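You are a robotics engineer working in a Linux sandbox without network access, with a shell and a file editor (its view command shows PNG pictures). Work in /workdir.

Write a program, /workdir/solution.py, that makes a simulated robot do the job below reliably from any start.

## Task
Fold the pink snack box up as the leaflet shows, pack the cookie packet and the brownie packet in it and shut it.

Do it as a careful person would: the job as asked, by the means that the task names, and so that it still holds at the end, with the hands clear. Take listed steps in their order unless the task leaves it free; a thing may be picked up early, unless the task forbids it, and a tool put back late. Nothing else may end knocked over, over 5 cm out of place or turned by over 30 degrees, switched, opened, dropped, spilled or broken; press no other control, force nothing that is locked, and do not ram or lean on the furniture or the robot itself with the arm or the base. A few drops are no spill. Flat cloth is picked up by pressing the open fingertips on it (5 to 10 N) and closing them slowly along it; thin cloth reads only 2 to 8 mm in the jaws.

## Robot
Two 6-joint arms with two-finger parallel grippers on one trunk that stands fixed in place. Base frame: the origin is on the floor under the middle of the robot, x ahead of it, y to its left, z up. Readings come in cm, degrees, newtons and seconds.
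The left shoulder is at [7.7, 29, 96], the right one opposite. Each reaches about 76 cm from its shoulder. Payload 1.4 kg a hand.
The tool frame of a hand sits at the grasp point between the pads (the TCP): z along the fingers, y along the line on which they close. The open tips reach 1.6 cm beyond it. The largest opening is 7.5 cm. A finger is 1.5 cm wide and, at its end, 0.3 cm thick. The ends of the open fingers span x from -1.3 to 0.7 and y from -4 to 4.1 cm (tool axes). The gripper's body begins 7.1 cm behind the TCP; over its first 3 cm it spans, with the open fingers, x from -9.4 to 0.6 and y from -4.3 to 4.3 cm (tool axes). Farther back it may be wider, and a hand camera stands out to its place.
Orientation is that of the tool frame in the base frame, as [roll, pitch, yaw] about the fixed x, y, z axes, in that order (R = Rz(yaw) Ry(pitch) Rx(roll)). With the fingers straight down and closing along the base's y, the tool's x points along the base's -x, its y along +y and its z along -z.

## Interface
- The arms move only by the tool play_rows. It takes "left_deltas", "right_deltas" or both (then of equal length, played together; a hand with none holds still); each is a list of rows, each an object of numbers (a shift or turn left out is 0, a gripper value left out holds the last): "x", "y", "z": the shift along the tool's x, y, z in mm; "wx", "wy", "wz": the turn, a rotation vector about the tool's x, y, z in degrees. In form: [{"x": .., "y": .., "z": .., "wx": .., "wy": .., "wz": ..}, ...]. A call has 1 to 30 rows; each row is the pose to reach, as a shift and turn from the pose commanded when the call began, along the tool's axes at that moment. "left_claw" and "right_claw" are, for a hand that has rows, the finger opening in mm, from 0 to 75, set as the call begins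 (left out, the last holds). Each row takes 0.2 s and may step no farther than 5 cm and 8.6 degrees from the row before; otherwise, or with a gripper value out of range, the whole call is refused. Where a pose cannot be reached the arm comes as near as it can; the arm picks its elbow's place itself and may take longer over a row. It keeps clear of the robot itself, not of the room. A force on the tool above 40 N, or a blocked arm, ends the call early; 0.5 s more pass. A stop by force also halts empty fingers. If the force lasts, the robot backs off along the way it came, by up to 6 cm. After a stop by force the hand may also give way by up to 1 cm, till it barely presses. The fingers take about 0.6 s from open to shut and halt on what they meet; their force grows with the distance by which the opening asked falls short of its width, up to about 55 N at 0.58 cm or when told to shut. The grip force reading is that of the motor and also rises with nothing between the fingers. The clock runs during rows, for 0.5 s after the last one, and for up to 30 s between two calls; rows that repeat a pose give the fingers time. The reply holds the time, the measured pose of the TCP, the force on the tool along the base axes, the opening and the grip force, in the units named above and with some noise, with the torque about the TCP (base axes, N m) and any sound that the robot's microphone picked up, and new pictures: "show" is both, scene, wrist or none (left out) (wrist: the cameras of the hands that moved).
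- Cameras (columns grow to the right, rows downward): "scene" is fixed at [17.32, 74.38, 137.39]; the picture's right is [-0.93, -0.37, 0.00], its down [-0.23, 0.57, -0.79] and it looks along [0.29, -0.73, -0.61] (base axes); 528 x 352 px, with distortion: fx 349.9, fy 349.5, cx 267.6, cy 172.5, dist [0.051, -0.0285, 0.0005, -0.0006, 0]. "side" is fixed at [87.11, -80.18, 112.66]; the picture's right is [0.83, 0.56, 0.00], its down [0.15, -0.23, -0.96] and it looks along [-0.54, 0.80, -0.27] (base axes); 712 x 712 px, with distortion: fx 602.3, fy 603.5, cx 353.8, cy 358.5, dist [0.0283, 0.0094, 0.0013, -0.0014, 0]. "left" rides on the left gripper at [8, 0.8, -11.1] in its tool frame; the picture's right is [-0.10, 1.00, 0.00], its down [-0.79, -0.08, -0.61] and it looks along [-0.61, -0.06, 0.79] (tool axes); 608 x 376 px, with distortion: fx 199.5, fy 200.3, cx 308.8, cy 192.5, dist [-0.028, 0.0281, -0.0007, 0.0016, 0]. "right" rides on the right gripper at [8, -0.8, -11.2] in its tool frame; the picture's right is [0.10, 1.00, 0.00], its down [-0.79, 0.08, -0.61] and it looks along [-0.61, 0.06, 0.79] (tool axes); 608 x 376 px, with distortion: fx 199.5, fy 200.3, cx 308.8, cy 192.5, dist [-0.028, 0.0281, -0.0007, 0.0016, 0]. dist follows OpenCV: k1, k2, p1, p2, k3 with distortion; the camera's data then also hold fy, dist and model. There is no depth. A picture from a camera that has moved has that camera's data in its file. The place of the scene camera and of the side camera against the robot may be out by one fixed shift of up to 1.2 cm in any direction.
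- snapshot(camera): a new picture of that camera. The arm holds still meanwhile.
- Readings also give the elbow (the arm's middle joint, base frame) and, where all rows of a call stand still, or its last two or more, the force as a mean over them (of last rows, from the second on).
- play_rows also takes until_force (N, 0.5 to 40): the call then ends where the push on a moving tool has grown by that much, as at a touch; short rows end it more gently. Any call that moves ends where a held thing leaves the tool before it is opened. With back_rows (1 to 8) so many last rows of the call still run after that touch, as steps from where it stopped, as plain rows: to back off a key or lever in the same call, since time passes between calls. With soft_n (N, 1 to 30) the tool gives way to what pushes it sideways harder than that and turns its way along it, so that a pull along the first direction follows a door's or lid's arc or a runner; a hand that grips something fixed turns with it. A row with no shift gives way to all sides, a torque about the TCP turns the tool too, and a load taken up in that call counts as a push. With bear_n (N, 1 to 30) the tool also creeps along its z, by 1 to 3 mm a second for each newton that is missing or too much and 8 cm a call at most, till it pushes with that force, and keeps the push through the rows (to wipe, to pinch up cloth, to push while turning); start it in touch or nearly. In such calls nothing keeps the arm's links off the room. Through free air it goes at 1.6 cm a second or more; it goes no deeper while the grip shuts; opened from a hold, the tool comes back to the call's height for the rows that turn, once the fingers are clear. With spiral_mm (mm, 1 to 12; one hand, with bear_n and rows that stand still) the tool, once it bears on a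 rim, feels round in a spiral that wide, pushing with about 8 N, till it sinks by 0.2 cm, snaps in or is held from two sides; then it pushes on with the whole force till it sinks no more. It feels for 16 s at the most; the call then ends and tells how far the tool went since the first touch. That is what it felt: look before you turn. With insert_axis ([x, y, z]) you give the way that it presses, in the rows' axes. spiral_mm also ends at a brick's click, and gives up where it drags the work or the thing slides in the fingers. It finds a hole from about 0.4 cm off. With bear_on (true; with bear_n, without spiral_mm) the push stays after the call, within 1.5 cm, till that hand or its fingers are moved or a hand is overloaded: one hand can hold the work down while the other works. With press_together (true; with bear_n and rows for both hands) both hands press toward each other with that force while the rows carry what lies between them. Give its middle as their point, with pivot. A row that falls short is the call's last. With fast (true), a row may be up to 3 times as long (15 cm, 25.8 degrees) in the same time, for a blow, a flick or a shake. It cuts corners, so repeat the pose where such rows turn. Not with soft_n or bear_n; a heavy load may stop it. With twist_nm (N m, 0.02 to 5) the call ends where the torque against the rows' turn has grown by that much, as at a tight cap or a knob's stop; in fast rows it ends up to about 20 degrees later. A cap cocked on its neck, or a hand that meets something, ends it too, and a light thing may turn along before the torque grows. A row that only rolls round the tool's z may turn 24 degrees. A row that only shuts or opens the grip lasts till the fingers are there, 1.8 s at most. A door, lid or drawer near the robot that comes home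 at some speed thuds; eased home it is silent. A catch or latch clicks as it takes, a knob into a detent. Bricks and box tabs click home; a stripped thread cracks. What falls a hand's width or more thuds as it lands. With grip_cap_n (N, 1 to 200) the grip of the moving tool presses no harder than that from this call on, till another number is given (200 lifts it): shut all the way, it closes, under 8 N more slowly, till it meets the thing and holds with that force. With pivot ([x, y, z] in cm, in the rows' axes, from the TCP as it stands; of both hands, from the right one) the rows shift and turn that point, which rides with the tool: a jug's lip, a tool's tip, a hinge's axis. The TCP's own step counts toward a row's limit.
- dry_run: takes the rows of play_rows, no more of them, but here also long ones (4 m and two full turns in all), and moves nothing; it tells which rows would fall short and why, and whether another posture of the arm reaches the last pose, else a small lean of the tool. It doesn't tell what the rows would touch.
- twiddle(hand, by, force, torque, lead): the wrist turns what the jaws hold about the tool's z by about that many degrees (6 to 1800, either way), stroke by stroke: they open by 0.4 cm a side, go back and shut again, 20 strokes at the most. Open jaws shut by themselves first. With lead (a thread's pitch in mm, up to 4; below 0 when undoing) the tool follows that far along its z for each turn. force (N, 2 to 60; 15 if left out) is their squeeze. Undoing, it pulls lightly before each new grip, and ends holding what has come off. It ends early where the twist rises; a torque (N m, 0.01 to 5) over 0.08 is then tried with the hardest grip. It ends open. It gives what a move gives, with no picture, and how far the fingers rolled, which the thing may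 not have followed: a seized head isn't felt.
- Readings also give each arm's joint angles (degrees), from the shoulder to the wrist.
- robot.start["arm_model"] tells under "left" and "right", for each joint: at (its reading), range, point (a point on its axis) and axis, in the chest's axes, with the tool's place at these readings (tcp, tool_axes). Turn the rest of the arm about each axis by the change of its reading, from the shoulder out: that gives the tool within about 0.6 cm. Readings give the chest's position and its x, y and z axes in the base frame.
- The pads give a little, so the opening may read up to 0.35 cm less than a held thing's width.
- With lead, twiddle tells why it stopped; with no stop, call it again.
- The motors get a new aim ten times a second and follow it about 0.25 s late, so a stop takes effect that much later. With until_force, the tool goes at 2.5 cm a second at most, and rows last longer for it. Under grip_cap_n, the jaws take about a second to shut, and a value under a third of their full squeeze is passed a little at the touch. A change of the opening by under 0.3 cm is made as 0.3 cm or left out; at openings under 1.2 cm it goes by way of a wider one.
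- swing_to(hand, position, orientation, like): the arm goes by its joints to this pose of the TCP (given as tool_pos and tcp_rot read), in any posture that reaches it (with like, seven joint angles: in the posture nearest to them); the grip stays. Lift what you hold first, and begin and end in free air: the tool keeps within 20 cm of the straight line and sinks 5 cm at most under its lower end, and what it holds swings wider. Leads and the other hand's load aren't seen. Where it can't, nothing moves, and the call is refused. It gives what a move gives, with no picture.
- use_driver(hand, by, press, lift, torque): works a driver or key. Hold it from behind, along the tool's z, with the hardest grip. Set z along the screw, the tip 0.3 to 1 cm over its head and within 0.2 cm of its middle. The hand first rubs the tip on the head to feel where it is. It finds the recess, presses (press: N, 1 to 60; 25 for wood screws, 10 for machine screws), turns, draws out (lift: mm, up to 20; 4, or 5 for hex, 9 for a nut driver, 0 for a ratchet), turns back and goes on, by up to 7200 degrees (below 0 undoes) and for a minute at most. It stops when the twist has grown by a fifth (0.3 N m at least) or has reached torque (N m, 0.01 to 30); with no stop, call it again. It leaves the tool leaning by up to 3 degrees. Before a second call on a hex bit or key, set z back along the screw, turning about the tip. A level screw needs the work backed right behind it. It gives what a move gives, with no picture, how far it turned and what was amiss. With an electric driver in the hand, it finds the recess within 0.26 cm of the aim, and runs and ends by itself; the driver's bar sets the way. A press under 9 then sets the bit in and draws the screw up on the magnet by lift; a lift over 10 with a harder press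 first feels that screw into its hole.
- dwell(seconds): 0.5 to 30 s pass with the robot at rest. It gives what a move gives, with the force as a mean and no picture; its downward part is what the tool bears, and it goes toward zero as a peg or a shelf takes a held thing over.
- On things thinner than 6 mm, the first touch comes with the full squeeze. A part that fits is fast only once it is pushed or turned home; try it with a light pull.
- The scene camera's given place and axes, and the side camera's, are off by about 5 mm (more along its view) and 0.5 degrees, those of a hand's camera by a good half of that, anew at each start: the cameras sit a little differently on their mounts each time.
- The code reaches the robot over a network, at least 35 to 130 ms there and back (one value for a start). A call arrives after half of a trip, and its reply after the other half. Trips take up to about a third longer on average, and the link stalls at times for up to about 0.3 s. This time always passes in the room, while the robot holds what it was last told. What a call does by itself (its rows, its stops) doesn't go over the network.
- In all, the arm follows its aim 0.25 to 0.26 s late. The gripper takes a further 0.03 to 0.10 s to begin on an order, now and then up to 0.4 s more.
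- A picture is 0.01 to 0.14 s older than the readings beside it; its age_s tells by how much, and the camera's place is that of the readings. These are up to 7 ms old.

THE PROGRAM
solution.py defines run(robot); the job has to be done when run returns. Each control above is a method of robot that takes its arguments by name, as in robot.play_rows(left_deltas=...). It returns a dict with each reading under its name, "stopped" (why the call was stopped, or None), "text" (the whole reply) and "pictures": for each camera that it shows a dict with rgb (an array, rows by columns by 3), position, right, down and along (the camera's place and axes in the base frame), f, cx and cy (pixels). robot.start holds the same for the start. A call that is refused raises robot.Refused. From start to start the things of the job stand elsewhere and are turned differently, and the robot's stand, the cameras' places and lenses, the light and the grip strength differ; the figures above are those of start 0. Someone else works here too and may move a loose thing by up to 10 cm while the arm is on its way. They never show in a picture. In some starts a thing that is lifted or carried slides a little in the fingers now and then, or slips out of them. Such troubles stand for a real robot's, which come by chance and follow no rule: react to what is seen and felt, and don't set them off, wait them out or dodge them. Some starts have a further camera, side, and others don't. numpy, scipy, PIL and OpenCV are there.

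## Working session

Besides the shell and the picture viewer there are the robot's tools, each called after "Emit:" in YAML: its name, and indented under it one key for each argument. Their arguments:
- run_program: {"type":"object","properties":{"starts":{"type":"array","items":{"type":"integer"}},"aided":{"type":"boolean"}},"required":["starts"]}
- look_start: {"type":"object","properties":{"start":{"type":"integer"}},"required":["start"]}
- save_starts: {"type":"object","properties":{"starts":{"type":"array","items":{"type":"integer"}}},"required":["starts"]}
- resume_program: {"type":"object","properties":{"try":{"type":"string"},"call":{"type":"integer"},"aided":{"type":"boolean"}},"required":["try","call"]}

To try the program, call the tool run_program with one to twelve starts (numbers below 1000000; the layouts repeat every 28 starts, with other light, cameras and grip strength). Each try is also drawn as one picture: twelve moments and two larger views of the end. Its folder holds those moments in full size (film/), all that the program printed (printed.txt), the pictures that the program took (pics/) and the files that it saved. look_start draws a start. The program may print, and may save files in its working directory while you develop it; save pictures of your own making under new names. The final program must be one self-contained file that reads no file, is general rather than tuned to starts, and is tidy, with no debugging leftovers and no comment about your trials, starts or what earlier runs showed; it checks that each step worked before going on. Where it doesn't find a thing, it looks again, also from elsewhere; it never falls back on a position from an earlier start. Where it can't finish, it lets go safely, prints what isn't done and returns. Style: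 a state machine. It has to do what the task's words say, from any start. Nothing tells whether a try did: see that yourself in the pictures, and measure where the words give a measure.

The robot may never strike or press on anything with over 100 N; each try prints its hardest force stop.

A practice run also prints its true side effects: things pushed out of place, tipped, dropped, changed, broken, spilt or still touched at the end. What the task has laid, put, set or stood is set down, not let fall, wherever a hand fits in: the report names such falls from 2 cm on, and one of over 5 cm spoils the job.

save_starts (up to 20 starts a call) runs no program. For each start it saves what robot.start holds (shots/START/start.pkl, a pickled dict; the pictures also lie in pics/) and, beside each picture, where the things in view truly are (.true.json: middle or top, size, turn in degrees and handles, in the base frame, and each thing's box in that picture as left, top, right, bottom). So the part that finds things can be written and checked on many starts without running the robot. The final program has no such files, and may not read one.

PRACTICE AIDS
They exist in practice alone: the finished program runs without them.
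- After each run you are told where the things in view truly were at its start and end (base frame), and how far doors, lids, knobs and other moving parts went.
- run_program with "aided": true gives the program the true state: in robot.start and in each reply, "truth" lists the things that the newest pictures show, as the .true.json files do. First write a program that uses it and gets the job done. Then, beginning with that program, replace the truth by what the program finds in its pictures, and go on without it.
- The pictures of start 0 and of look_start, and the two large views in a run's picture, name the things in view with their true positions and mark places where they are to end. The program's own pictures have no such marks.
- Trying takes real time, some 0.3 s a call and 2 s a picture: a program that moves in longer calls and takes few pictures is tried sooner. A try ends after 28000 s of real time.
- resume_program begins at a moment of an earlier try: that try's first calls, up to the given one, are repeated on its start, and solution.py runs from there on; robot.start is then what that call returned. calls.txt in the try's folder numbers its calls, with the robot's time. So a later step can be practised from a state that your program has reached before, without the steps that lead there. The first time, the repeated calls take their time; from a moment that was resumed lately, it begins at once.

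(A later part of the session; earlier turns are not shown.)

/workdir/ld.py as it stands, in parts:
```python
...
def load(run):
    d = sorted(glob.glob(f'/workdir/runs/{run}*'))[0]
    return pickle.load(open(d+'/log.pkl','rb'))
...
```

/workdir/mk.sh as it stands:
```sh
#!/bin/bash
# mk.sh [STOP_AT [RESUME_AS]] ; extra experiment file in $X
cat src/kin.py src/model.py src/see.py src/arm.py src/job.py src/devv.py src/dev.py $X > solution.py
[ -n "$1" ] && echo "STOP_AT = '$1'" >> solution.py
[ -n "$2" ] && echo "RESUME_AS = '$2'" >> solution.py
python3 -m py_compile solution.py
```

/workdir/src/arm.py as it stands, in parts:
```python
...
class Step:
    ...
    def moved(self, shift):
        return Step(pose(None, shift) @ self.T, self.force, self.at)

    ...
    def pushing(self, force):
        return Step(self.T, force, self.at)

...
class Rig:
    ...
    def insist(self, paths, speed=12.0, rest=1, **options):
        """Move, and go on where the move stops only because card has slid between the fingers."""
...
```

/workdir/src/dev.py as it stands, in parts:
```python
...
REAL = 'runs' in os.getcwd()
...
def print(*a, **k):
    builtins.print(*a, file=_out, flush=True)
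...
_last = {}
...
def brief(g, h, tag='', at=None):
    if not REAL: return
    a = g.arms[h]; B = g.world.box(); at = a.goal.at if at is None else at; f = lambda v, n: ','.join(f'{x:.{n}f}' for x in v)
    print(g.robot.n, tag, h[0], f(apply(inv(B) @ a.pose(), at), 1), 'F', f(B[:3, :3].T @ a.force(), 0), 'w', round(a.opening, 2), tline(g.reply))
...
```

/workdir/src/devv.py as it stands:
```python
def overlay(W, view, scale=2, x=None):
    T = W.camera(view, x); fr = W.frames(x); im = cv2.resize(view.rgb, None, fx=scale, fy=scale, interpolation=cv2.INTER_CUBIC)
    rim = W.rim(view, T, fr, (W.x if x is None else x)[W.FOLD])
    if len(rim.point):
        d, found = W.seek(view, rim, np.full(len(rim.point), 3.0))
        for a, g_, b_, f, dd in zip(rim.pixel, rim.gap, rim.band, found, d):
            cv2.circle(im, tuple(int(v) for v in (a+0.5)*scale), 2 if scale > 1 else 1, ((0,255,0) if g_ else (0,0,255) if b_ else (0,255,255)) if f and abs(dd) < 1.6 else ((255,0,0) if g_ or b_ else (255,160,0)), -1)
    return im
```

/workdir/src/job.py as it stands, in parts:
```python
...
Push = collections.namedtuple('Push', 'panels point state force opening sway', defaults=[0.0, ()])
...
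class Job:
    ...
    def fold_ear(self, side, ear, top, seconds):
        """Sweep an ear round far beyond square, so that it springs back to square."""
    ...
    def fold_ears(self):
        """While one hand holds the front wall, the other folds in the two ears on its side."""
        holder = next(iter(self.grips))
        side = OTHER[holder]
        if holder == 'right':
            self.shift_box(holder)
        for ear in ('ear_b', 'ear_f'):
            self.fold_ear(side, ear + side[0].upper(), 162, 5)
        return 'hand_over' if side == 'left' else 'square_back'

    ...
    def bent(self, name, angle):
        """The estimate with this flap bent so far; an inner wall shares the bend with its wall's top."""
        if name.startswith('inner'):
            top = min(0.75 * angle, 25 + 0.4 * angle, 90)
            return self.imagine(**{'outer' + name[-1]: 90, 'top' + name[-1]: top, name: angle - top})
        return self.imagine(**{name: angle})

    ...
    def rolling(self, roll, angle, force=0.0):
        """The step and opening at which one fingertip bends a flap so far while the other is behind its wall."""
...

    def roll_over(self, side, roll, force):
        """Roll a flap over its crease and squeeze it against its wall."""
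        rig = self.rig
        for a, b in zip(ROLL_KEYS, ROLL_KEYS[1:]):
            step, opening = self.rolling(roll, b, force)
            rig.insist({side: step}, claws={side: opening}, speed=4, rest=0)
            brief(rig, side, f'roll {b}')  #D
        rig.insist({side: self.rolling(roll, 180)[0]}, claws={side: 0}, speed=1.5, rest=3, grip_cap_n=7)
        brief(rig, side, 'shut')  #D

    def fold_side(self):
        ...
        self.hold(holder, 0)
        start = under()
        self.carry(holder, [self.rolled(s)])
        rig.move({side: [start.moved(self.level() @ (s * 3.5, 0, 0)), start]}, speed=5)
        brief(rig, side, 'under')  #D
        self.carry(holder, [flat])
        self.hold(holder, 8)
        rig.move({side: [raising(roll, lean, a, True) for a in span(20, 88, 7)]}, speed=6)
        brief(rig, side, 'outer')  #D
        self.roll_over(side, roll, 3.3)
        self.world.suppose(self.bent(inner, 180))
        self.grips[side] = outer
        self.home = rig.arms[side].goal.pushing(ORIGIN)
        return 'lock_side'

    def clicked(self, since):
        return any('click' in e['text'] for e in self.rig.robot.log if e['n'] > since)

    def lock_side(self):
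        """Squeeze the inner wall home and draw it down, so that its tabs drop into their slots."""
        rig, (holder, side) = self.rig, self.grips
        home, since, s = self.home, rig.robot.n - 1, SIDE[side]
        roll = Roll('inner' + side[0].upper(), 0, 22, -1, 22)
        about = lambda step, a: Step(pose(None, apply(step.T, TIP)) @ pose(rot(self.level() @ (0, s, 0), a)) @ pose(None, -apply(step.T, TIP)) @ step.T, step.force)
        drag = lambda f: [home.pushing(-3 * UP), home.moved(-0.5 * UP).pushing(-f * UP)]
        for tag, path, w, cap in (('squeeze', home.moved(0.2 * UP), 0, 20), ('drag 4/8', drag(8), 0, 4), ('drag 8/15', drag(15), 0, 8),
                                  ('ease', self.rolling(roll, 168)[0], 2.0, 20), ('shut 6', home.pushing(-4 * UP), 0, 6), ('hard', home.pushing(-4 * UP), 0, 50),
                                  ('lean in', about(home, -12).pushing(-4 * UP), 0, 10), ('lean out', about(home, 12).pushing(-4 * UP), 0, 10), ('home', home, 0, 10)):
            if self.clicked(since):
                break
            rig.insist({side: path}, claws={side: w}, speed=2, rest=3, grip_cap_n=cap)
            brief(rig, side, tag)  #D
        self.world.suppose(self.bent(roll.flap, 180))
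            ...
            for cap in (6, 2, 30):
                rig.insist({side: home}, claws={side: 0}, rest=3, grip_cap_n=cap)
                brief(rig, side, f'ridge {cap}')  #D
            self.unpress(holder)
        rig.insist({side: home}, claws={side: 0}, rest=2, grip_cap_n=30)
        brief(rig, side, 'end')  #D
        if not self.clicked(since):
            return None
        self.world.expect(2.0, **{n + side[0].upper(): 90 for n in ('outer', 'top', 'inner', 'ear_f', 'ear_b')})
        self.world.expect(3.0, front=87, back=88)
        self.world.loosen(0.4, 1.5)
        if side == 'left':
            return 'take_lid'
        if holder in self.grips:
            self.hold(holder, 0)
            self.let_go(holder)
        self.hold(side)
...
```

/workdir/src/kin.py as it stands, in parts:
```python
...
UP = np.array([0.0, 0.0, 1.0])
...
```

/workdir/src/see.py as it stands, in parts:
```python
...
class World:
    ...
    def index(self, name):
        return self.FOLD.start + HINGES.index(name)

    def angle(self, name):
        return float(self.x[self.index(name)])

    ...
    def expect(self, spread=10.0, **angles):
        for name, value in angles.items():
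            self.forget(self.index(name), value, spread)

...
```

```bash
cd /workdir && python3 - <<'E'
s = open('src/job.py').read()
s = s.replace("""            self.fold_ear(side, ear + side[0].upper(), 162, 5)
""", """            self.fold_ear(side, ear + side[0].upper(), 158, 4)
            if self.world.angle(ear + side[0].upper()) < 78:
                return None
""")
s = s.replace("""        brief(rig, side, 'outer')  #D
""", """        brief(rig, side, 'outer')  #D
        if REAL and _last.get('B', 90) < 76: return None  #D
""")
open('src/job.py','w').write(s)
E
./mk.sh
```

```text
(no output)
```

Emit:
resume_program:
  try: "022_start25"
  call: 142
  aided: true

```text
start 25: the program ran to its end; ended at 477 s after 58 calls; force stops 1, the hardest at 40 N; side effects: snack box right side is still touched; snack box right inner is still touched; picture: runs/024_start25/film.png
truly, at the start (base frame, cm): pink snack box middle [45.2, 7.1, 76.1], turned -106.0 degrees; cookie packet middle [60.1, -20.4, 77.6], turned -130.0 degrees; pink snack box inside top [45.6, 7.0, 76.3], turned -106.0 degrees; brownie packet middle [54.5, -27.2, 77.6], turned -130.0 degrees; pink snack box front wall middle [36.8, 9.5, 76.1], turned to 0.0 degrees (shut 90.0, open 0.0); pink snack box right front ear middle [33.8, -1.3, 76.1], turned to -0.0 degrees (shut 90.0, open 0.0); pink snack box left front ear middle [39.9, 20.3, 76.1], turned to -0.0 degrees (shut 90.0, open 0.0); pink snack box right outer wall middle [42.1, -3.9, 76.1], turned to 0.0 degrees (shut 90.0, open 0.0); pink snack box right wall top middle [41.2, -6.8, 76.1], turned to 0.0 degrees (shut 90.0, open 0.0); pink snack box left outer wall middle [48.3, 18.2, 76.1], turned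 to 0.0 degrees (shut 90.0, open 0.0); pink snack box right inner wall middle [40.4, -9.6, 76.1], turned to 0.0 degrees (shut 90.0, open 0.0); pink snack box left wall top middle [49.2, 21.1, 76.1], turned to 0.0 degrees (shut 90.0, open 0.0); pink snack box back wall middle [53.7, 4.7, 76.1], turned to -0.0 degrees (shut 90.0, open 0.0); pink snack box left inner wall middle [50.0, 23.9, 76.1], turned to 0.0 degrees (shut 90.0, open 0.0); pink snack box right back ear middle [50.5, -6.0, 76.1], turned to 0.0 degrees (shut 90.0, open 0.0); pink snack box left back ear middle [56.6, 15.5, 76.1], turned to 0.0 degrees (shut 90.0, open 0.0)
truly, at the end (base frame, cm): pink snack box middle [44.4, -1.4, 76.6], turned -88.0 degrees; cookie packet middle [60.1, -20.4, 77.6], turned -130.0 degrees; pink snack box inside top [44.8, -1.4, 76.7], turned -88.0 degrees; brownie packet middle [54.5, -27.2, 77.6], turned -130.0 degrees; pink snack box right outer wall middle [44.6, -10.2, 79.4], turned to 89.7 degrees (shut 90.0, open 0.0); pink snack box right inner wall middle [44.5, -9.5, 79.5], turned to 103.8 degrees (shut 90.0, open 0.0); pink snack box right front ear middle [40.8, -10.0, 79.4], turned to 89.5 degrees (shut 90.0, open 0.0); pink snack box right wall top middle [44.5, -9.8, 82.1], turned to 76.5 degrees (shut 90.0, open 0.0); pink snack box right back ear middle [48.2, -9.7, 79.5], turned to 89.5 degrees (shut 90.0, open 0.0); pink snack box front wall middle [37.9, -1.6, 79.0], turned to 83.6 degrees (shut 90.0, open 0.0); pink snack box back wall middle [50.6, -1.2, 79.4], turned to 86.2 degrees (shut 90.0, open 0.0); pink snack box right lid wing middle [51.2, -10.7, 88.4], turned to 1.4 degrees (shut 90.0, open 0.0); pink snack box lid middle [50.9,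 -1.0, 88.1], turned to 0.0 degrees (shut 90.0, open 0.0); pink snack box left front ear middle [40.3, 6.7, 79.2], turned to 96.7 degrees (shut 90.0, open 0.0); pink snack box left back ear middle [47.7, 6.9, 79.3], turned to 97.0 degrees (shut 90.0, open 0.0); pink snack box tuck flap middle [51.2, -0.9, 96.3], turned to -0.7 degrees (shut 90.0, open 0.0)
truly, parts that move: pink snack box front wall turns from 90 (shut) to 0 (open) degrees: 0 at the start, 0 to 89.2 on the way, 83.6 at the end; pink snack box right front ear turns from 90 (shut) to 0 (open) degrees: -0 at the start, -0 to 149.4 on the way, 89.5 at the end; pink snack box left front ear turns from 90 (shut) to 0 (open) degrees: -0 at the start, -0 to 97 on the way, 96.7 at the end; pink snack box right outer wall turns from 90 (shut) to 0 (open) degrees: 0 at the start, 0 to 90.5 on the way, 89.7 at the end; pink snack box right wall top turns from 90 (shut) to 0 (open) degrees: 0 at the start, 0 to 96.2 on the way, 76.5 at the end; pink snack box left outer wall turns from 90 (shut) to 0 (open) degrees: 0 at the start, 0 to 9.4 on the way, 0.8 at the end; pink snack box right inner wall turns from 90 (shut) to 0 (open) degrees: 0 at the start, 0 to 110.9 on the way, 103.8 at the end; pink snack box left wall top turns from 90 (shut) to 0 (open) degrees: 0 at the start, -0.6 to 0 on the way, -0 at the end
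```

```bash
cd /workdir; cat runs/024_start25/out.txt
```

```text
resume /workdir/runs/022_start25/ck_142_fold_ears.key 0.06
 plan fold_ear r cost 4.3 worst 0/26 1.2 strain 0.0 ball 19 gap -0.1 other [  8  67  54  52 124  14]
144 look  r 0.79 n173 d 0.4,-0.3,-1.1  
146 swept r 4.8,5.8,2.8 F 2,-1,2 w 0.0 F=89 B=71 efR=1 ebR=164 oR=1 wR=1 efL=97 ebL=97 tL=-1 box=43.2,-0.4,-88
150 look  r 0.79 n177 d 0.9,-0.5,-0.9  
150 rest r 12.4,2.7,13.3 F -2,1,-2 w 0.0 B=69 ebR=95
152 look  r 0.85 n184 d 0.8,-0.5,-1.0  
154 swept r 5.0,-3.8,2.5 F -3,-1,-1 w 0.0 efR=149 tL=0
158 look  r 0.97 n113 d 0.8,-0.6,-1.2  
158 rest r 14.8,-2.1,10.9 F -1,0,-1 w 0.0 efR=87
== 159 t394 -> square_back F=89 B=69 efR=87 ebR=95 oR=1 wR=1 efL=97 ebL=97 box=43.2,-0.4,-88
 plan square_back r cost 2.3 worst 0/6 1.0 strain 0.0 ball 44 gap 0.2 wingR [  5  73  50  21 165  36]
162 squared r 6.3,6.7,11.6 F -3,2,1 w 0.0 B=92 tuck=-1 wR=2
163 left r 6.1,11.3,10.8 F -1,-0,-0 w 0.0 B=86
== 163 t406 -> fold_side F=89 B=86 tuck=-1 efR=87 ebR=95 wR=2 efL=97 ebL=97 box=43.2,-0.4,-88
side Roll(flap='innerR', place=0, tilt=22, camera=-1, lean=22) 50
165 look  r 0.79 n157 d 0.7,-0.7,-0.9  
167 carried l -4.8,-6.2,4.1 F 2,-0,-1 w 0.23 F=88 B=85 oL=9 box=43.4,0.0,-88,t10,z77.7
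168 under r 18.3,-0.3,-2.9 F -2,2,-1 w 0.0 box=43.5,0.0,-88,t10,z77.7
169 carried l -4.2,-5.8,4.5 F -2,-0,0 w 0.23 F=84 oR=9 tR=5 iR=4 oL=2 box=44.0,-0.6,-88,t3,z76.6
171 outer r 9.4,0.2,10.2 F -1,0,-2 w 0.0 F=87 B=84 efR=88 oR=80 tR=7 iR=6 oL=1 box=43.9,-0.2,-88
172 roll 25 r 6.7,0.1,10.2 F -1,0,-2 w 2.49 efR=90 oR=90 tR=12 iR=11
173 roll 50 r 4.8,0.1,9.2 F -1,1,-3 w 4.19 tR=35 iR=14
174 roll 75 r 3.7,0.1,7.2 F 1,1,-3 w 5.3 tR=63 iR=13
175 roll 100 r 4.2,0.1,5.3 F 2,0,-3 w 5.61 B=85 efR=89 ebR=100 oR=86 tR=86 iR=15
176 roll 122 r 4.8,0.0,3.7 F 2,0,-3 w 4.73 B=88 ebR=92 oR=85 tR=81 iR=46 wR=1
177 roll 140 r 5.9,0.0,2.5 F 2,-1,-1 w 3.64 B=87 ebR=89 oR=88 tR=91 iR=59
178 shut r 7.1,0.1,2.1 F 1,1,-2 w 2.19 oR=89 tR=96 iR=64 box=43.9,-0.3,-88
== 178 t429 -> lock_side F=87 B=87 efR=89 ebR=89 oR=89 tR=96 iR=64 wR=1 efL=97 ebL=97 oL=1 box=43.9,-0.3,-88
179 squeeze r 7.2,0.1,2.3 F 1,1,-2 w 1.84 tR=86 iR=79
180 drag 4/8 r 7.2,0.0,1.6 F 1,1,-10 w 1.92 tR=84 iR=81
181 drag 8/15 r 7.2,-0.1,1.2 F 1,0,-15 w 1.98 
182 STOP stopped in row 2 (right hand): the force on the tool passed its limit at 40 N (the readings are from after the stop); the commanded pose is now the measured one
182 ease r 6.9,-0.5,0.4 F -2,2,-8 w 2.98 iR=82
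183 shut 6 r 7.6,-0.6,0.9 F 1,1,-1 w 2.16 F=86 tR=83 iR=83 box=43.8,-0.9,-89,t1,z76.3
184 hard r 8.1,-0.6,1.0 F 0,1,-2 w 0.85 B=86 efR=90 ebR=90 oR=90 tR=69 iR=111 box=43.7,-0.8,-89,t1,z76.3
185 lean in r 8.2,-0.2,1.0 F 2,1,-2 w 1.25 tR=78 iR=103 oL=2 box=44.3,-0.4,-88,t1,z76.4
186 lean out r 8.8,-1.0,0.5 F -0,-1,1 w 1.32 tR=77 iR=102 oL=1 box=43.6,-1.3,-90,t1,z76.3
187 home r 8.3,-0.4,1.0 F 0,0,2 w 0.93 F=84 tR=78 box=44.1,-1.2,-90,t2,z76.4
 plan lock_side l cost 6.8 worst 0/2 5.7 strain 0.0 ball 16 gap -1.5 other [-45  34 123 -29  90 -90]
route left lack 0.08
195 STOP stopped in row 9 (left hand): the arm was blocked; the commanded pose is now the measured one
195 press l 8.2,-4.3,5.3 F -5,-3,4 w 0.0 box=44.9,-1.9,-90,t1,z76.3
196 ridge 6 r 8.9,0.3,1.0 F -1,-2,3 w 0.93 box=44.9,-1.9,-89,t2,z76.4
197 ridge 2 r 8.9,0.4,1.1 F -1,-2,3 w 0.94 box=45.0,-1.8,-89,t3,z76.4
198 ridge 30 r 8.8,0.4,1.2 F -1,-2,3 w 0.88 iR=103 box=45.0,-1.8,-89,t3,z76.5
200 end r 8.4,-0.1,1.4 F -0,-1,1 w 0.88 tR=76 iR=104 box=44.4,-1.4,-88,t2,z76.6
== 200 t477 -> None F=84 B=86 tuck=-1 efR=90 ebR=90 oR=90 tR=76 iR=104 wR=1 efL=97 ebL=97 oL=1 box=44.4,-1.4,-88,t2,z76.6
```

```bash
cd /workdir && python3 - <<'E'
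import pickle
L=pickle.load(open('runs/024_start25/log.pkl','rb'))
for e in L:
    if e['n'] in (184,185,187,200):
        print(e['n'], [k for k in e if k not in ('truth',)] if e['n']==184 else '')
        print(e['text'][:900] if e['n'] in(185,) else '')
        for t in e['truth']:
            if any(w in t['name'] for w in ('right inner','right wall top','right outer')) : print('   ',{k:v for k,v in t.items() if k not in('boxes','box')})
E
ls runs/024_start25/film; cat runs/024_start25/printed.txt | head
```

```text
184 ['stopped', 'text', 'time', 'left_tool_pos', 'left_tcp_rot', 'left_contact_force', 'left_mean force', 'left_wrist_torque', 'left_gripper_width', 'left_grip_force', 'left_joint angles', 'left_elbow', 'right_tool_pos', 'right_tcp_rot', 'right_contact_force', 'right_mean force', 'right_wrist_torque', 'right_gripper_width', 'right_grip_force', 'right_joint angles', 'right_elbow', "right joints allow a turn about the tool's z of", 'chest position', 'chest axes', 'stops so far', 'pictures', 'call', 'n', 'wall', 'cmd', 'x', 'P']

    {'name': 'pink snack box right outer wall', 'centre': [43.9, -9.6, 79.1], 'moves': 'turns', 'axis': [-1.0, -0.02, 0.01], 'pivot': [43.9, -9.7, 76.4], 'now': 90.0, 'shut_open': [90.0, 0.0]}
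    {'name': 'pink snack box right inner wall', 'centre': [43.9, -9.0, 79.3], 'handles': [[43.9, -9.0, 77.5]], 'moves': 'turns', 'axis': [-1.0, -0.02, 0.01], 'pivot': [43.9, -8.9, 82.0], 'now': 110.9, 'shut_open': [90.0, 0.0]}
    {'name': 'pink snack box right wall top', 'centre': [43.9, -9.3, 81.8], 'moves': 'turns', 'axis': [-1.0, -0.02, 0.01], 'pivot': [43.9, -9.6, 81.7], 'now': 69.2, 'shut_open': [90.0, 0.0]}
185 
time: 441.9
left_tool_pos: [37.53, 4.0, 79.59]
left_tcp_rot: [-177.4, 45.4, 93.5]
left_contact_force: [-1.0, 1.6, 1.0]
left_mean force: [-0.98, 2.13, 1.5]
left_wrist_torque: [-0.35, -0.25, 0.03]
left_gripper_width: 0.24
left_grip_force: 55.8
left_joint angles: [28.5, 29.8, 0.0, 119.0, 5.5, 51.1, -50.0]
left_elbow: [19.3, 22.8, 118.89]
right_tool_pos: [42.88, -8.54, 78.51]
right_tcp_rot: [-172.5, 19.9, 179.8]
right_contact_force: [-0.5, -4.1, 2.5]
right_mean force: [-1.58, -5.11, 2.49]
right_wrist_torque: [0.88, 0.31, 0.07]
right_gripper_width: 1.25
right_grip_force: 14.1
right_joint angles: [33.7, 41.3, 0.0, 93.7, 32.4, 107.2, 33.3]
right_elbow: [22.19, -19.22, 115.8]
right joints allow a turn about the tool's z of: [80.0, -60.0]
chest position: [0.02, -0.02, 95.98]
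chest axes: [[1.0, 0.0, 0.0001], [0.0, 1.0, 0.0], [-0.0001, 0.0, 1.0]]
stops so far: 1, the hardest at 40 N
    {'name': 'pink snack box right outer wall', 'centre': [44.6, -9.1, 79.3], 'moves': 'turns', 'axis': [-1.0, -0.03, 0.0], 'pivot': [44.6, -9.2, 76.6], 'now': 90.5, 'shut_open': [90.0, 0.0]}
    {'name': 'pink snack box right inner wall', 'centre': [44.5, -8.5, 79.4], 'handles': [[44.5, -8.5, 77.6]], 'moves': 'turns', 'axis': [-1.0, -0.03, 0.0], 'pivot': [44.5, -8.4, 82.0], 'now': 102.7, 'shut_open': [90.0, 0.0]}
    {'name': 'pink snack box right wall top', 'centre': [44.5, -8.7, 82.0], 'moves': 'turns', 'axis': [-1.0, -0.03, 0.0], 'pivot': [44.6, -9.0, 81.9], 'now': 77.6, 'shut_open': [90.0, 0.0]}
187 

    {'name': 'pink snack box right outer wall', 'centre': [44.3, -10.0, 79.0], 'moves': 'turns', 'axis': [-1.0, -0.01, 0.03], 'pivot': [44.2, -10.0, 76.3], 'now': 89.9, 'shut_open': [90.0, 0.0]}
    {'name': 'pink snack box right inner wall', 'centre': [44.3, -9.4, 79.2], 'handles': [[44.2, -9.4, 77.4]], 'moves': 'turns', 'axis': [-1.0, -0.01, 0.03], 'pivot': [44.3, -9.4, 81.8], 'now': 102.2, 'shut_open': [90.0, 0.0]}
    {'name': 'pink snack box right wall top', 'centre': [44.3, -9.7, 81.7], 'moves': 'turns', 'axis': [-1.0, -0.01, 0.03], 'pivot': [44.3, -10.1, 81.6], 'now': 78.1, 'shut_open': [90.0, 0.0]}
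200 

    {'name': 'pink snack box right outer wall', 'centre': [44.6, -10.2, 79.4], 'moves': 'turns', 'axis': [-1.0, -0.03, -0.03], 'pivot': [44.6, -10.2, 76.7], 'now': 89.7, 'shut_open': [90.0, 0.0]}
    {'name': 'pink snack box right inner wall', 'centre': [44.5, -9.5, 79.5], 'handles': [[44.6, -9.6, 77.7]], 'moves': 'turns', 'axis': [-1.0, -0.03, -0.03], 'pivot': [44.5, -9.5, 82.1], 'now': 103.8, 'shut_open': [90.0, 0.0]}
    {'name': 'pink snack box right wall top', 'centre': [44.5, -9.8, 82.1], 'moves': 'turns', 'axis': [-1.0, -0.03, -0.03], 'pivot': [44.5, -10.2, 82.0], 'now': 76.5, 'shut_open': [90.0, 0.0]}
00_333s.png
01_354s.png
02_354s.png
03_375s.png
04_399s.png
05_399s.png
06_420s.png
07_420s.png
08_444s.png
09_470s.png
10_470s.png
11_477s.png
```

View /workdir/runs/024_start25/film.png

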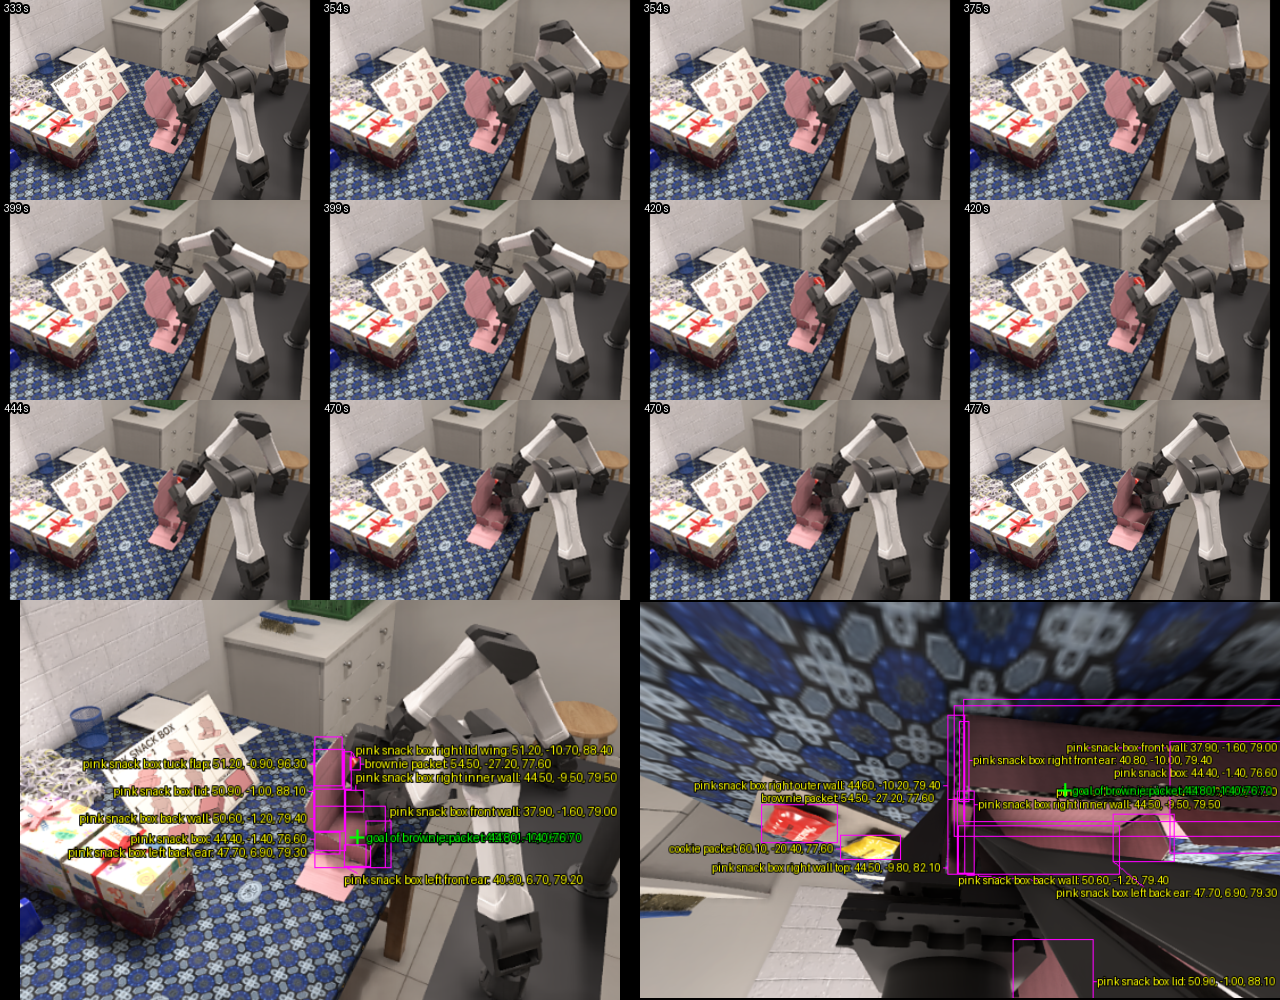

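```bash
cd /workdir
python3 - <<'E'
s = open('src/job.py').read()
s = s.replace("top = min(0.75 * angle, 25 + 0.4 * angle, 90)", "top = min(0.75 * angle, 25 + 0.4 * angle, 65)")
s = s.replace("""        rig.insist({side: self.rolling(roll, 180)[0]}, claws={side: 0}, speed=1.5, rest=3, grip_cap_n=7)
        brief(rig, side, 'shut')  #D
""", """        rig.insist({side: self.rolling(roll, 180)[0].moved(lift * UP)}, claws={side: 0}, speed=1.5, rest=3, grip_cap_n=20)
        brief(rig, side, 'shut')  #D
""").replace("def roll_over(self, side, roll, force):", "def roll_over(self, side, roll, force, lift=0.0):").replace("self.roll_over(side, roll, 3.3)", "self.roll_over(side, roll, 3.3, 0.7)")
a = s.index("        drag = lambda f:"); b = s.index("        self.world.expect(2.0, **{n + side[0].upper(): 90")
s = s[:a] + '''        def do(tag, path, w, cap):
            if not self.clicked(since):
                rig.insist({side: path}, claws={side: w}, speed=2, rest=3, grip_cap_n=cap)
                brief(rig, side, tag)  #D
        for cap, pull, lean in ((6, 11, 0), (10, 16, 0), (5, 10, -10), (3, 7, 8)):
            do('squeeze', home, 0, 200 if rig.arms[side].opening > 1.1 else 25)
            do(f'drag {cap} {lean}', [about(home, lean).pushing(-3 * UP), about(home, lean).moved(-0.7 * UP).pushing(-pull * UP)], 0, cap)
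            do('unload', home.moved(-0.9 * UP), 0, 25)
            do('ease', home, 1.8, 25)
            if self.clicked(since):
                break
        rig.insist({side: home.moved(-0.5 * UP)}, claws={side: 0}, rest=2, grip_cap_n=30)
        rig.insist({}, claws={side: 3.0}, rest=3)
        brief(rig, side, 'open')  #D
        if REAL and _last['t' + side[0].upper()] + _last['i' + side[0].upper()] < 172:
            return None
        rig.insist({side: home}, claws={side: 0}, rest=2, grip_cap_n=30)
        brief(rig, side, 'end')  #D
''' + s[b:]
open('src/job.py','w').write(s)
E
./mk.sh; python3 fake.py 25 | tail -14
```

```text
== 164 t307 -> lock_side 
== 173 t320 -> fold_side 
side Roll(flap='innerL', place=-1, tilt=22, camera=-1, lean=22) 50
== 188 t343 -> lock_side 
== 193 t351 -> take_lid 
 plan take_lid l cost 1.0 worst 0/2 1.0 strain 0.1 ball 49 gap 0.5 wingL [  -8   51   89   25   26 -109]
== 204 t368 -> fold_tuck 
Roll(flap='tuck', place=4, tilt=-55, camera=1, lean=0)
== 222 t397 -> fold_wings 
Roll(flap='wingR', place=18.3, tilt=-15, camera=-1, lean=0)
Roll(flap='wingL', place=18.3, tilt=-15, camera=-1, lean=0)
== 259 t443 -> close_lid 
== 277 t481 -> None 
time 481 calls 277
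```

Emit:
resume_program:
  try: "022_start25"
  call: 142
  aided: true

```text
start 25: the program ran to its end; ended at 823 s after 154 calls; force stops 0; side effects: snack box left roll is still touched; picture: runs/025_start25/film.png
truly, at the start (base frame, cm): pink snack box middle [45.2, 7.1, 76.1], turned -106.0 degrees; cookie packet middle [60.1, -20.4, 77.6], turned -130.0 degrees; pink snack box inside top [45.6, 7.0, 76.3], turned -106.0 degrees; brownie packet middle [54.5, -27.2, 77.6], turned -130.0 degrees; pink snack box front wall middle [36.8, 9.5, 76.1], turned to 0.0 degrees (shut 90.0, open 0.0); pink snack box right front ear middle [33.8, -1.3, 76.1], turned to -0.0 degrees (shut 90.0, open 0.0); pink snack box left front ear middle [39.9, 20.3, 76.1], turned to -0.0 degrees (shut 90.0, open 0.0); pink snack box right outer wall middle [42.1, -3.9, 76.1], turned to 0.0 degrees (shut 90.0, open 0.0); pink snack box right wall top middle [41.2, -6.8, 76.1], turned to 0.0 degrees (shut 90.0, open 0.0); pink snack box left outer wall middle [48.3, 18.2, 76.1], turned to 0.0 degrees (shut 90.0, open 0.0); pink snack box right inner wall middle [40.4, -9.6, 76.1], turned to 0.0 degrees (shut 90.0, open 0.0); pink snack box left wall top middle [49.2, 21.1, 76.1], turned to 0.0 degrees (shut 90.0, open 0.0); pink snack box back wall middle [53.7, 4.7, 76.1], turned to -0.0 degrees (shut 90.0, open 0.0); pink snack box left inner wall middle [50.0, 23.9, 76.1], turned to 0.0 degrees (shut 90.0, open 0.0); pink snack box right back ear middle [50.5, -6.0, 76.1], turned to 0.0 degrees (shut 90.0, open 0.0); pink snack box left back ear middle [56.6, 15.5, 76.1], turned to 0.0 degrees (shut 90.0, open 0.0)
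truly, at the end (base frame, cm): pink snack box middle [35.8, 0.6, 76.1], turned -145.0 degrees; cookie packet middle [60.1, -20.4, 77.6], turned -130.0 degrees; pink snack box inside top [36.0, 0.2, 76.3], turned -145.0 degrees; brownie packet middle [54.5, -27.2, 77.6], turned -130.0 degrees; pink snack box left wall top middle [42.7, 5.5, 81.5], turned to 84.7 degrees (shut 90.0, open 0.0); pink snack box left inner wall middle [42.4, 5.2, 78.9], turned to 94.5 degrees (shut 90.0, open 0.0); pink snack box left outer wall middle [43.0, 5.7, 78.8], turned to 89.5 degrees (shut 90.0, open 0.0); pink snack box left front ear middle [40.8, 8.3, 78.7], turned to 89.5 degrees (shut 90.0, open 0.0); pink snack box lid middle [39.0, -4.1, 87.4], turned to 2.8 degrees (shut 90.0, open 0.0); pink snack box tuck flap middle [38.7, -3.6, 95.7], turned to 2.8 degrees (shut 90.0, open 0.0); pink snack box left back ear middle [44.7, 2.7, 78.6], turned to 89.5 degrees (shut 90.0, open 0.0); pink snack box left lid wing middle [46.9, 1.5, 87.6], turned to 0.5 degrees (shut 90.0, open 0.0); pink snack box front wall middle [32.2, 5.6, 78.8], turned to 89.8 degrees (shut 90.0, open 0.0); pink snack box back wall middle [39.3, -4.4, 78.8], turned to 90.8 degrees (shut 90.0, open 0.0); pink snack box right lid wing middle [30.9, -7.9, 87.5], turned to 53.6 degrees (shut 90.0, open 0.0); pink snack box right wall top middle [28.8, -4.3, 81.5], turned to 83.6 degrees (shut 90.0, open 0.0)
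truly, parts that move: pink snack box front wall turns from 90 (shut) to 0 (open) degrees: 0 at the start, 0 to 89.8 on the way, 89.8 at the end; pink snack box right front ear turns from 90 (shut) to 0 (open) degrees: -0 at the start, -0 to 149 on the way, 89.5 at the end; pink snack box left front ear turns from 90 (shut) to 0 (open) degrees: -0 at the start, -0 to 97 on the way, 89.5 at the end; pink snack box right outer wall turns from 90 (shut) to 0 (open) degrees: 0 at the start, 0 to 90.5 on the way, 89.5 at the end; pink snack box right wall top turns from 90 (shut) to 0 (open) degrees: 0 at the start, 0 to 94.7 on the way, 83.6 at the end; pink snack box left outer wall turns from 90 (shut) to 0 (open) degrees: 0 at the start, 0 to 90.7 on the way, 89.5 at the end; pink snack box right inner wall turns from 90 (shut) to 0 (open) degrees: 0 at the start, 0 to 110 on the way, 95.6 at the end; pink snack box left wall top turns from 90 (shut) to 0 (open) degrees: 0 at the start, -0.6 to 98.6 on the way, 84.7 at the end
```

```bash
cd /workdir; tail -n +14 runs/025_start25/out.txt
```

```text
163 left r 6.2,11.4,10.7 F -1,1,1 w 0.0 B=87
== 163 t398 -> fold_side F=89 B=87 lid=1 tuck=-1 efR=86 ebR=95 wR=2 efL=97 ebL=97 box=43.2,-0.4,-88
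side Roll(flap='innerR', place=0, tilt=22, camera=-1, lean=22) 50
165 look  r 0.76 n156 d 0.6,-0.7,-0.8  
167 carried l -4.7,-6.2,4.1 F 2,0,-1 w 0.23 F=88 B=86 oL=10 box=43.4,-0.1,-88,t10,z77.6
168 under r 18.4,-0.3,-2.9 F -2,1,-1 w 0.0 box=43.4,-0.1,-88,t10,z77.7
169 carried l -4.2,-5.8,4.5 F -1,-0,0 w 0.23 F=85 B=84 oR=9 tR=5 iR=4 oL=2 box=43.9,-0.7,-89,t2,z76.6
171 outer r 9.4,0.2,10.3 F -2,1,-2 w 0.0 F=87 efR=88 oR=81 tR=7 iR=6 oL=1 box=43.9,-0.4,-89
172 roll 25 r 6.7,0.1,10.1 F -1,0,-2 w 2.49 efR=90 oR=90 tR=14 iR=12
173 roll 50 r 4.8,0.1,9.1 F -1,1,-3 w 4.19 tR=37 iR=14
174 roll 75 r 3.7,0.1,7.2 F 1,1,-3 w 5.3 tR=64 iR=13
175 roll 100 r 4.2,0.0,5.3 F 1,0,-3 w 5.61 B=85 efR=89 ebR=101 oR=86 tR=86 iR=15
176 roll 122 r 4.6,0.0,4.2 F 2,1,-4 w 4.63 B=86 oR=88 tR=74 iR=43
177 roll 140 r 5.9,0.0,2.8 F 2,-1,-1 w 3.54 B=88 lid=0 ebR=89 tR=92 iR=54 wR=1
178 shut r 7.4,0.1,2.9 F 1,1,-1 w 1.87 B=87 oR=89 tR=95 iR=66
== 178 t421 -> lock_side F=87 B=87 efR=89 ebR=89 oR=89 tR=95 iR=66 wR=1 efL=97 ebL=97 oL=1 box=43.9,-0.4,-89
179 squeeze r 7.7,0.1,3.1 F 0,1,-2 w 0.86 B=86 efR=90 ebR=90 oR=90 tR=70 iR=110
180   >> heard: click, click
180 drag 6 0 r 8.3,-0.2,1.1 F 1,-1,-7 w 0.96 B=87 tR=84 iR=96
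182 open r 8.0,-0.3,2.2 F 0,1,-1 w 2.99 B=88 iR=95 box=43.7,-0.6,-89
183 end r 7.9,0.2,3.1 F -0,1,-3 w 0.93 iR=96
== 187 t435 -> fold_side F=88 B=88 efR=90 ebR=90 oR=90 tR=84 iR=96 wR=1 efL=97 ebL=97 oL=1 box=43.6,-0.7,-89
side Roll(flap='innerL', place=-1, tilt=22, camera=-1, lean=22) 50
189 look  l 0.69 n159 d 0.4,-0.1,-0.2 efR=137/90 oR=80/90 tR=96/84 iR=90/96 
191 carried r 9.2,-0.8,4.7 F -1,0,-1 w 0.89 box=43.3,-1.2,-88,t8,z77.4
192 under l -18.1,-1.2,-2.9 F -0,0,-0 w 0.0 box=43.3,-1.2,-88,t9,z77.5
193 carried r 9.0,-0.4,5.2 F 0,1,-2 w 0.89 oL=7 tL=4 iL=3 box=44.0,-1.1,-89,t1,z76.9
195 outer l -9.4,-1.0,9.9 F 0,-0,0 w 0.0 oL=80 tL=6 iL=5 box=43.8,-1.3,-89
196 roll 25 l -6.7,-1.4,9.8 F 1,-0,-0 w 2.49 oL=91 tL=13 iL=11 box=43.7,-1.3,-89
197 roll 50 l -4.8,-1.4,8.8 F 0,0,-2 w 4.19 tL=38 iL=14
198 roll 75 l -3.6,-1.4,6.8 F -1,-0,-1 w 5.29 tL=69 iL=13
199 roll 100 l -4.2,-1.4,5.1 F -1,0,-3 w 5.6 oL=85 tL=93 iL=15
200 roll 122 l -4.7,-1.2,4.0 F -2,0,-4 w 4.61 F=89 efL=96 ebL=95 oL=88 tL=89 iL=36
201 roll 140 l -6.1,-1.0,2.8 F -2,0,-2 w 3.63 efL=90 ebL=90 oL=89 tL=99 iL=54
202 shut l -7.0,-1.0,2.7 F -2,0,1 w 2.0 tL=96 iL=64
== 202 t474 -> lock_side F=89 B=88 efR=90 ebR=90 oR=90 tR=84 iR=96 wR=1 efL=90 ebL=90 oL=89 tL=96 iL=64 box=43.7,-1.3,-89
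203 squeeze l -7.5,-0.9,3.0 F -1,1,-1 w 0.87 oL=90 tL=70 iL=110 box=43.8,-1.3,-89
204   >> heard: click, click
204 drag 6 0 l -8.1,-1.0,1.1 F -2,-1,-6 w 0.98 B=89 tL=84 iL=96
206 open l -7.8,-1.4,1.9 F -1,0,1 w 2.99 iL=95
207 end l -7.7,-1.4,2.2 F -1,1,1 w 0.91 iL=96 box=43.8,-1.1,-89
== 207 t482 -> take_lid F=89 B=89 efR=90 ebR=90 oR=90 tR=84 iR=96 wR=1 efL=90 ebL=90 oL=90 tL=84 iL=96 box=43.8,-1.1,-89
 plan take_lid l cost 1.1 worst 0/2 0.9 strain 0.0 ball 50 gap 0.6 wingL [-11  43  93   8  19  49]
211 look  l 0.72 n68 d 0.4,0.1,-1.3 F=86/89 efR=137/90 ebR=41/90 oR=80/90 tR=96/84 iR=90/96 efL=90 tL=91/84 iL=90 
216 round l -6.5,6.7,12.1 F -1,-1,0 w 2.5 
217 shut l -6.5,6.6,12.1 F -1,-1,-0 w 0.21 lid=-3
218 look  l 0.74 n55 d 0.3,-0.2,-1.6 F=86/89 efR=137/90 ebR=41/90 oR=80/90 tR=96/84 iR=90/96 efL=90 oL=92 tL=92/84 iL=90 
== 221 t510 -> fold_tuck lid=-2 tuck=-1 efR=90 ebR=90 oR=90 tR=84 iR=96 wR=1 ebL=90 oL=90 tL=84 iL=95 box=43.9,-1.2,-89,t1,z76.3
Roll(flap='tuck', place=4, tilt=-65, camera=1, lean=0)
223 look  r 0.86 n68 d 0.5,0.2,-0.9 F=87/89 efR=137 ebR=41 oR=80 tR=96/84 iR=90/96 oL=92/90 tL=92/84 iL=90/95 
225 roll 25 r 4.5,6.5,20.1 F -1,-4,-1 w 1.86 lid=-1 tuck=9 box=43.4,-1.6,-92,t1,z76.3
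226 roll 50 r 4.6,5.9,20.1 F -1,-4,-4 w 3.12 tuck=13 box=43.2,-1.6,-92,t1,z76.3
227 roll 75 r 4.6,5.8,19.8 F -2,-3,-6 w 3.88 tuck=16 box=43.1,-1.6,-93,t1,z76.2
228 roll 100 r 5.0,6.5,17.8 F -2,-4,-4 w 4.14 tuck=12 box=43.1,-1.6,-93
229 roll 122 r 5.1,6.9,16.2 F -2,-2,-3 w 3.3 B=90 tuck=10
230 roll 140 r 5.2,7.3,15.3 F -1,-2,-2 w 2.48 tuck=7 box=43.1,-1.7,-92
231 shut r 4.5,7.5,14.6 F -2,-1,-0 w 0.0 tuck=3 box=43.0,-1.8,-91,t1,z76.3
232 shut r 4.5,7.5,14.6 F -2,-1,-0 w 0.0 
233 held r 4.5,7.5,14.6 F -2,-1,-0 w 0.0 
238 look  r 0.64 n59 d 0.6,-0.0,-1.7 F=87/90 tuck=100/3 efR=137 ebR=41 oR=80 tR=96/84 iR=90/96 efL=48/90 tL=74/84 iL=86/95 
238 free r 8.2,6.6,19.8 F -1,0,-0 w 4.14 F=90 wL=1 box=42.0,-2.1,-92,t2,z76.5
== 239 t566 -> fold_wings F=90 B=90 lid=-1 tuck=3 tR=84 iR=96 wR=1 efL=90 ebL=90 oL=90 tL=84 iL=95 wL=1 box=42.3,-2.0,-91,t3,z76.5
Roll(flap='wingR', place=18.3, tilt=-15, camera=-1, lean=0)
241 look  r 0.53 n100 d 0.8,-0.6,-2.5 F=89 B=86/90 tuck=52/3 efR=137 ebR=89 oR=95/90 iR=90/96 efL=48/90 oL=54/90 tL=78/84 iL=88/95 
243 roll 25 r 10.8,5.8,11.8 F -1,-3,1 w 1.92 wR=13 box=41.9,-1.9,-93,t4,z76.9
244 roll 50 r 10.3,4.7,12.0 F -3,-2,0 w 3.1 wR=31 box=41.7,-1.8,-93,t4,z76.9
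245 roll 75 r 8.8,4.0,12.0 F -3,-1,1 w 3.99 wR=60 box=42.1,-1.5,-92,t4,z76.7
246 roll 100 r 7.5,4.1,12.1 F -3,0,0 w 4.0 wR=79 box=42.5,-1.3,-91,t4,z76.6
247 roll 122 r 6.5,4.7,12.2 F -4,2,0 w 3.41 lid=1 wR=93 box=42.8,-1.2,-90,t5,z76.8
248 roll 140 r 6.2,5.6,12.0 F -4,2,-0 w 2.51 lid=3 wR=95 box=43.2,-1.0,-89,t6,z76.8
249 shut r 5.8,7.3,12.0 F -5,1,-1 w 0.0 box=43.8,-0.8,-88,t6,z76.8
250 shut r 5.8,7.3,12.0 F -5,1,-1 w 0.0 
251 held r 5.8,7.4,12.0 F -5,1,-1 w 0.0 box=43.9,-0.8,-88,t6,z76.8
Roll(flap='wingL', place=18.3, tilt=-15, camera=-1, lean=0)
255 look  l 0.58 n86 d -1.3,-3.9,-0.3 F=97 B=85 lid=13/-0 tuck=52/3 efR=187 oR=106/90 tR=78/84 iR=90/96 efL=4 oL=68/90 tL=79/84 iL=88/95 
257 roll 25 l -10.6,4.0,11.5 F 2,-1,0 w 1.91 lid=2 wR=54 box=44.1,1.5,-90
258 roll 50 l -9.1,2.3,11.4 F -0,-1,1 w 3.11 box=43.6,1.1,-89
259 roll 75 l -7.8,2.0,11.8 F 0,-1,0 w 4.01 box=43.5,0.4,-89
260 roll 100 l -6.5,2.4,12.3 F 0,-0,-0 w 4.01 lid=1 box=43.5,-0.5,-91
261 roll 122 l -5.8,3.4,12.4 F 1,0,-0 w 3.31 box=43.5,-1.1,-92
262 roll 140 l -5.5,4.2,12.5 F 2,1,-0 w 2.41 box=43.5,-1.3,-93
263 shut l -4.9,6.2,12.7 F 1,-0,-1 w 0.24 B=91 lid=8 box=45.0,-1.9,-94
264 shut l -4.9,6.2,12.7 F 1,-0,-1 w 0.24 
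265 held l -4.9,6.2,12.7 F 1,-0,-0 w 0.24 
270 look  l 0.63 n91 d 0.5,-1.4,-0.3 F=94 B=82/91 lid=10/1 tuck=18/3 efR=190/90 ebR=90 oR=108/90 tR=78/84 iR=90/96 efL=21 ebL=84/90 oL=71/90 tL=80/84 iL=146/95 wL=141/0 
270 free l -14.0,3.2,13.3 F 1,1,-1 w 4.15 lid=1 wL=0 box=43.6,-1.8,-92
275 look  r 0.76 n122 d 0.6,-1.3,-2.0 F=99 B=85 lid=8/1 tuck=8/3 efR=226 ebR=98 oR=101/90 tR=118/84 iR=91/96 wR=80/54 efL=21/90 ebL=85/90 oL=58/90 tL=97/84 iL=146/95 wL=141/0 
275 free r 12.4,7.9,14.0 F -2,-0,-0 w 4.1 box=41.7,-1.6,-101
== 276 t717 -> close_lid lid=1 tuck=3 oR=90 tR=84 iR=96 wR=54 efL=90 ebL=90 oL=90 tL=84 iL=95 box=41.7,-1.6,-101
279 look  l 0.49 n96 d 0.6,-1.3,-2.0 F=99/90 B=85/91 lid=8/1 tuck=8/3 efR=226/90 ebR=98 oR=101 tR=118/84 iR=91/96 wR=80 efL=21/90 ebL=85/90 oL=58/90 tL=97/84 iL=146/95 wL=141/0 
283 press l -8.9,-2.5,5.2 F 1,0,-7 w 0.0 
285 look  r 0.49 n147 d 0.6,-1.3,-2.0 F=99/90 B=85/91 lid=8/1 tuck=8/3 efR=226 ebR=98 oR=101 tR=118/84 iR=91 wR=80/54 efL=21/90 ebL=85/90 oL=58/90 tL=97/84 iL=146/95 wL=141/0 
287 half r 2.9,1.5,14.0 F -2,-2,-2 w 0.0 lid=11 box=39.3,-1.5,-117
288 lid 50 r 3.0,0.2,12.6 F -1,-1,-1 w 0.0 lid=9 box=37.9,-0.9,-128
289 lid 60 r 3.1,-1.0,11.2 F -1,-1,-1 w 0.0 box=37.1,-0.5,-134
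290 lid 70 r 3.3,-1.8,9.4 F -1,-2,-1 w 0.0 lid=7 box=36.3,0.1,-140
291 lid 80 r 3.4,-2.3,7.4 F -1,-2,-0 w 0.0 lid=6 box=35.9,0.4,-144
292 lid 90 r 3.5,-2.4,5.9 F -2,-2,-1 w 0.0 lid=4 box=35.8,0.5,-145
294 pressed r 4.8,-3.4,3.3 F 1,-1,1 w 0.0 lid=3 box=35.8,0.6,-145
296 off r 2.7,1.2,14.1 F -1,-0,-0 w 0.0 tL=85 iL=94
== 296 t823 -> None F=90 B=91 lid=3 tuck=3 tR=84 wR=54 efL=90 ebL=90 oL=90 tL=85 iL=94 box=35.8,0.6,-145
```

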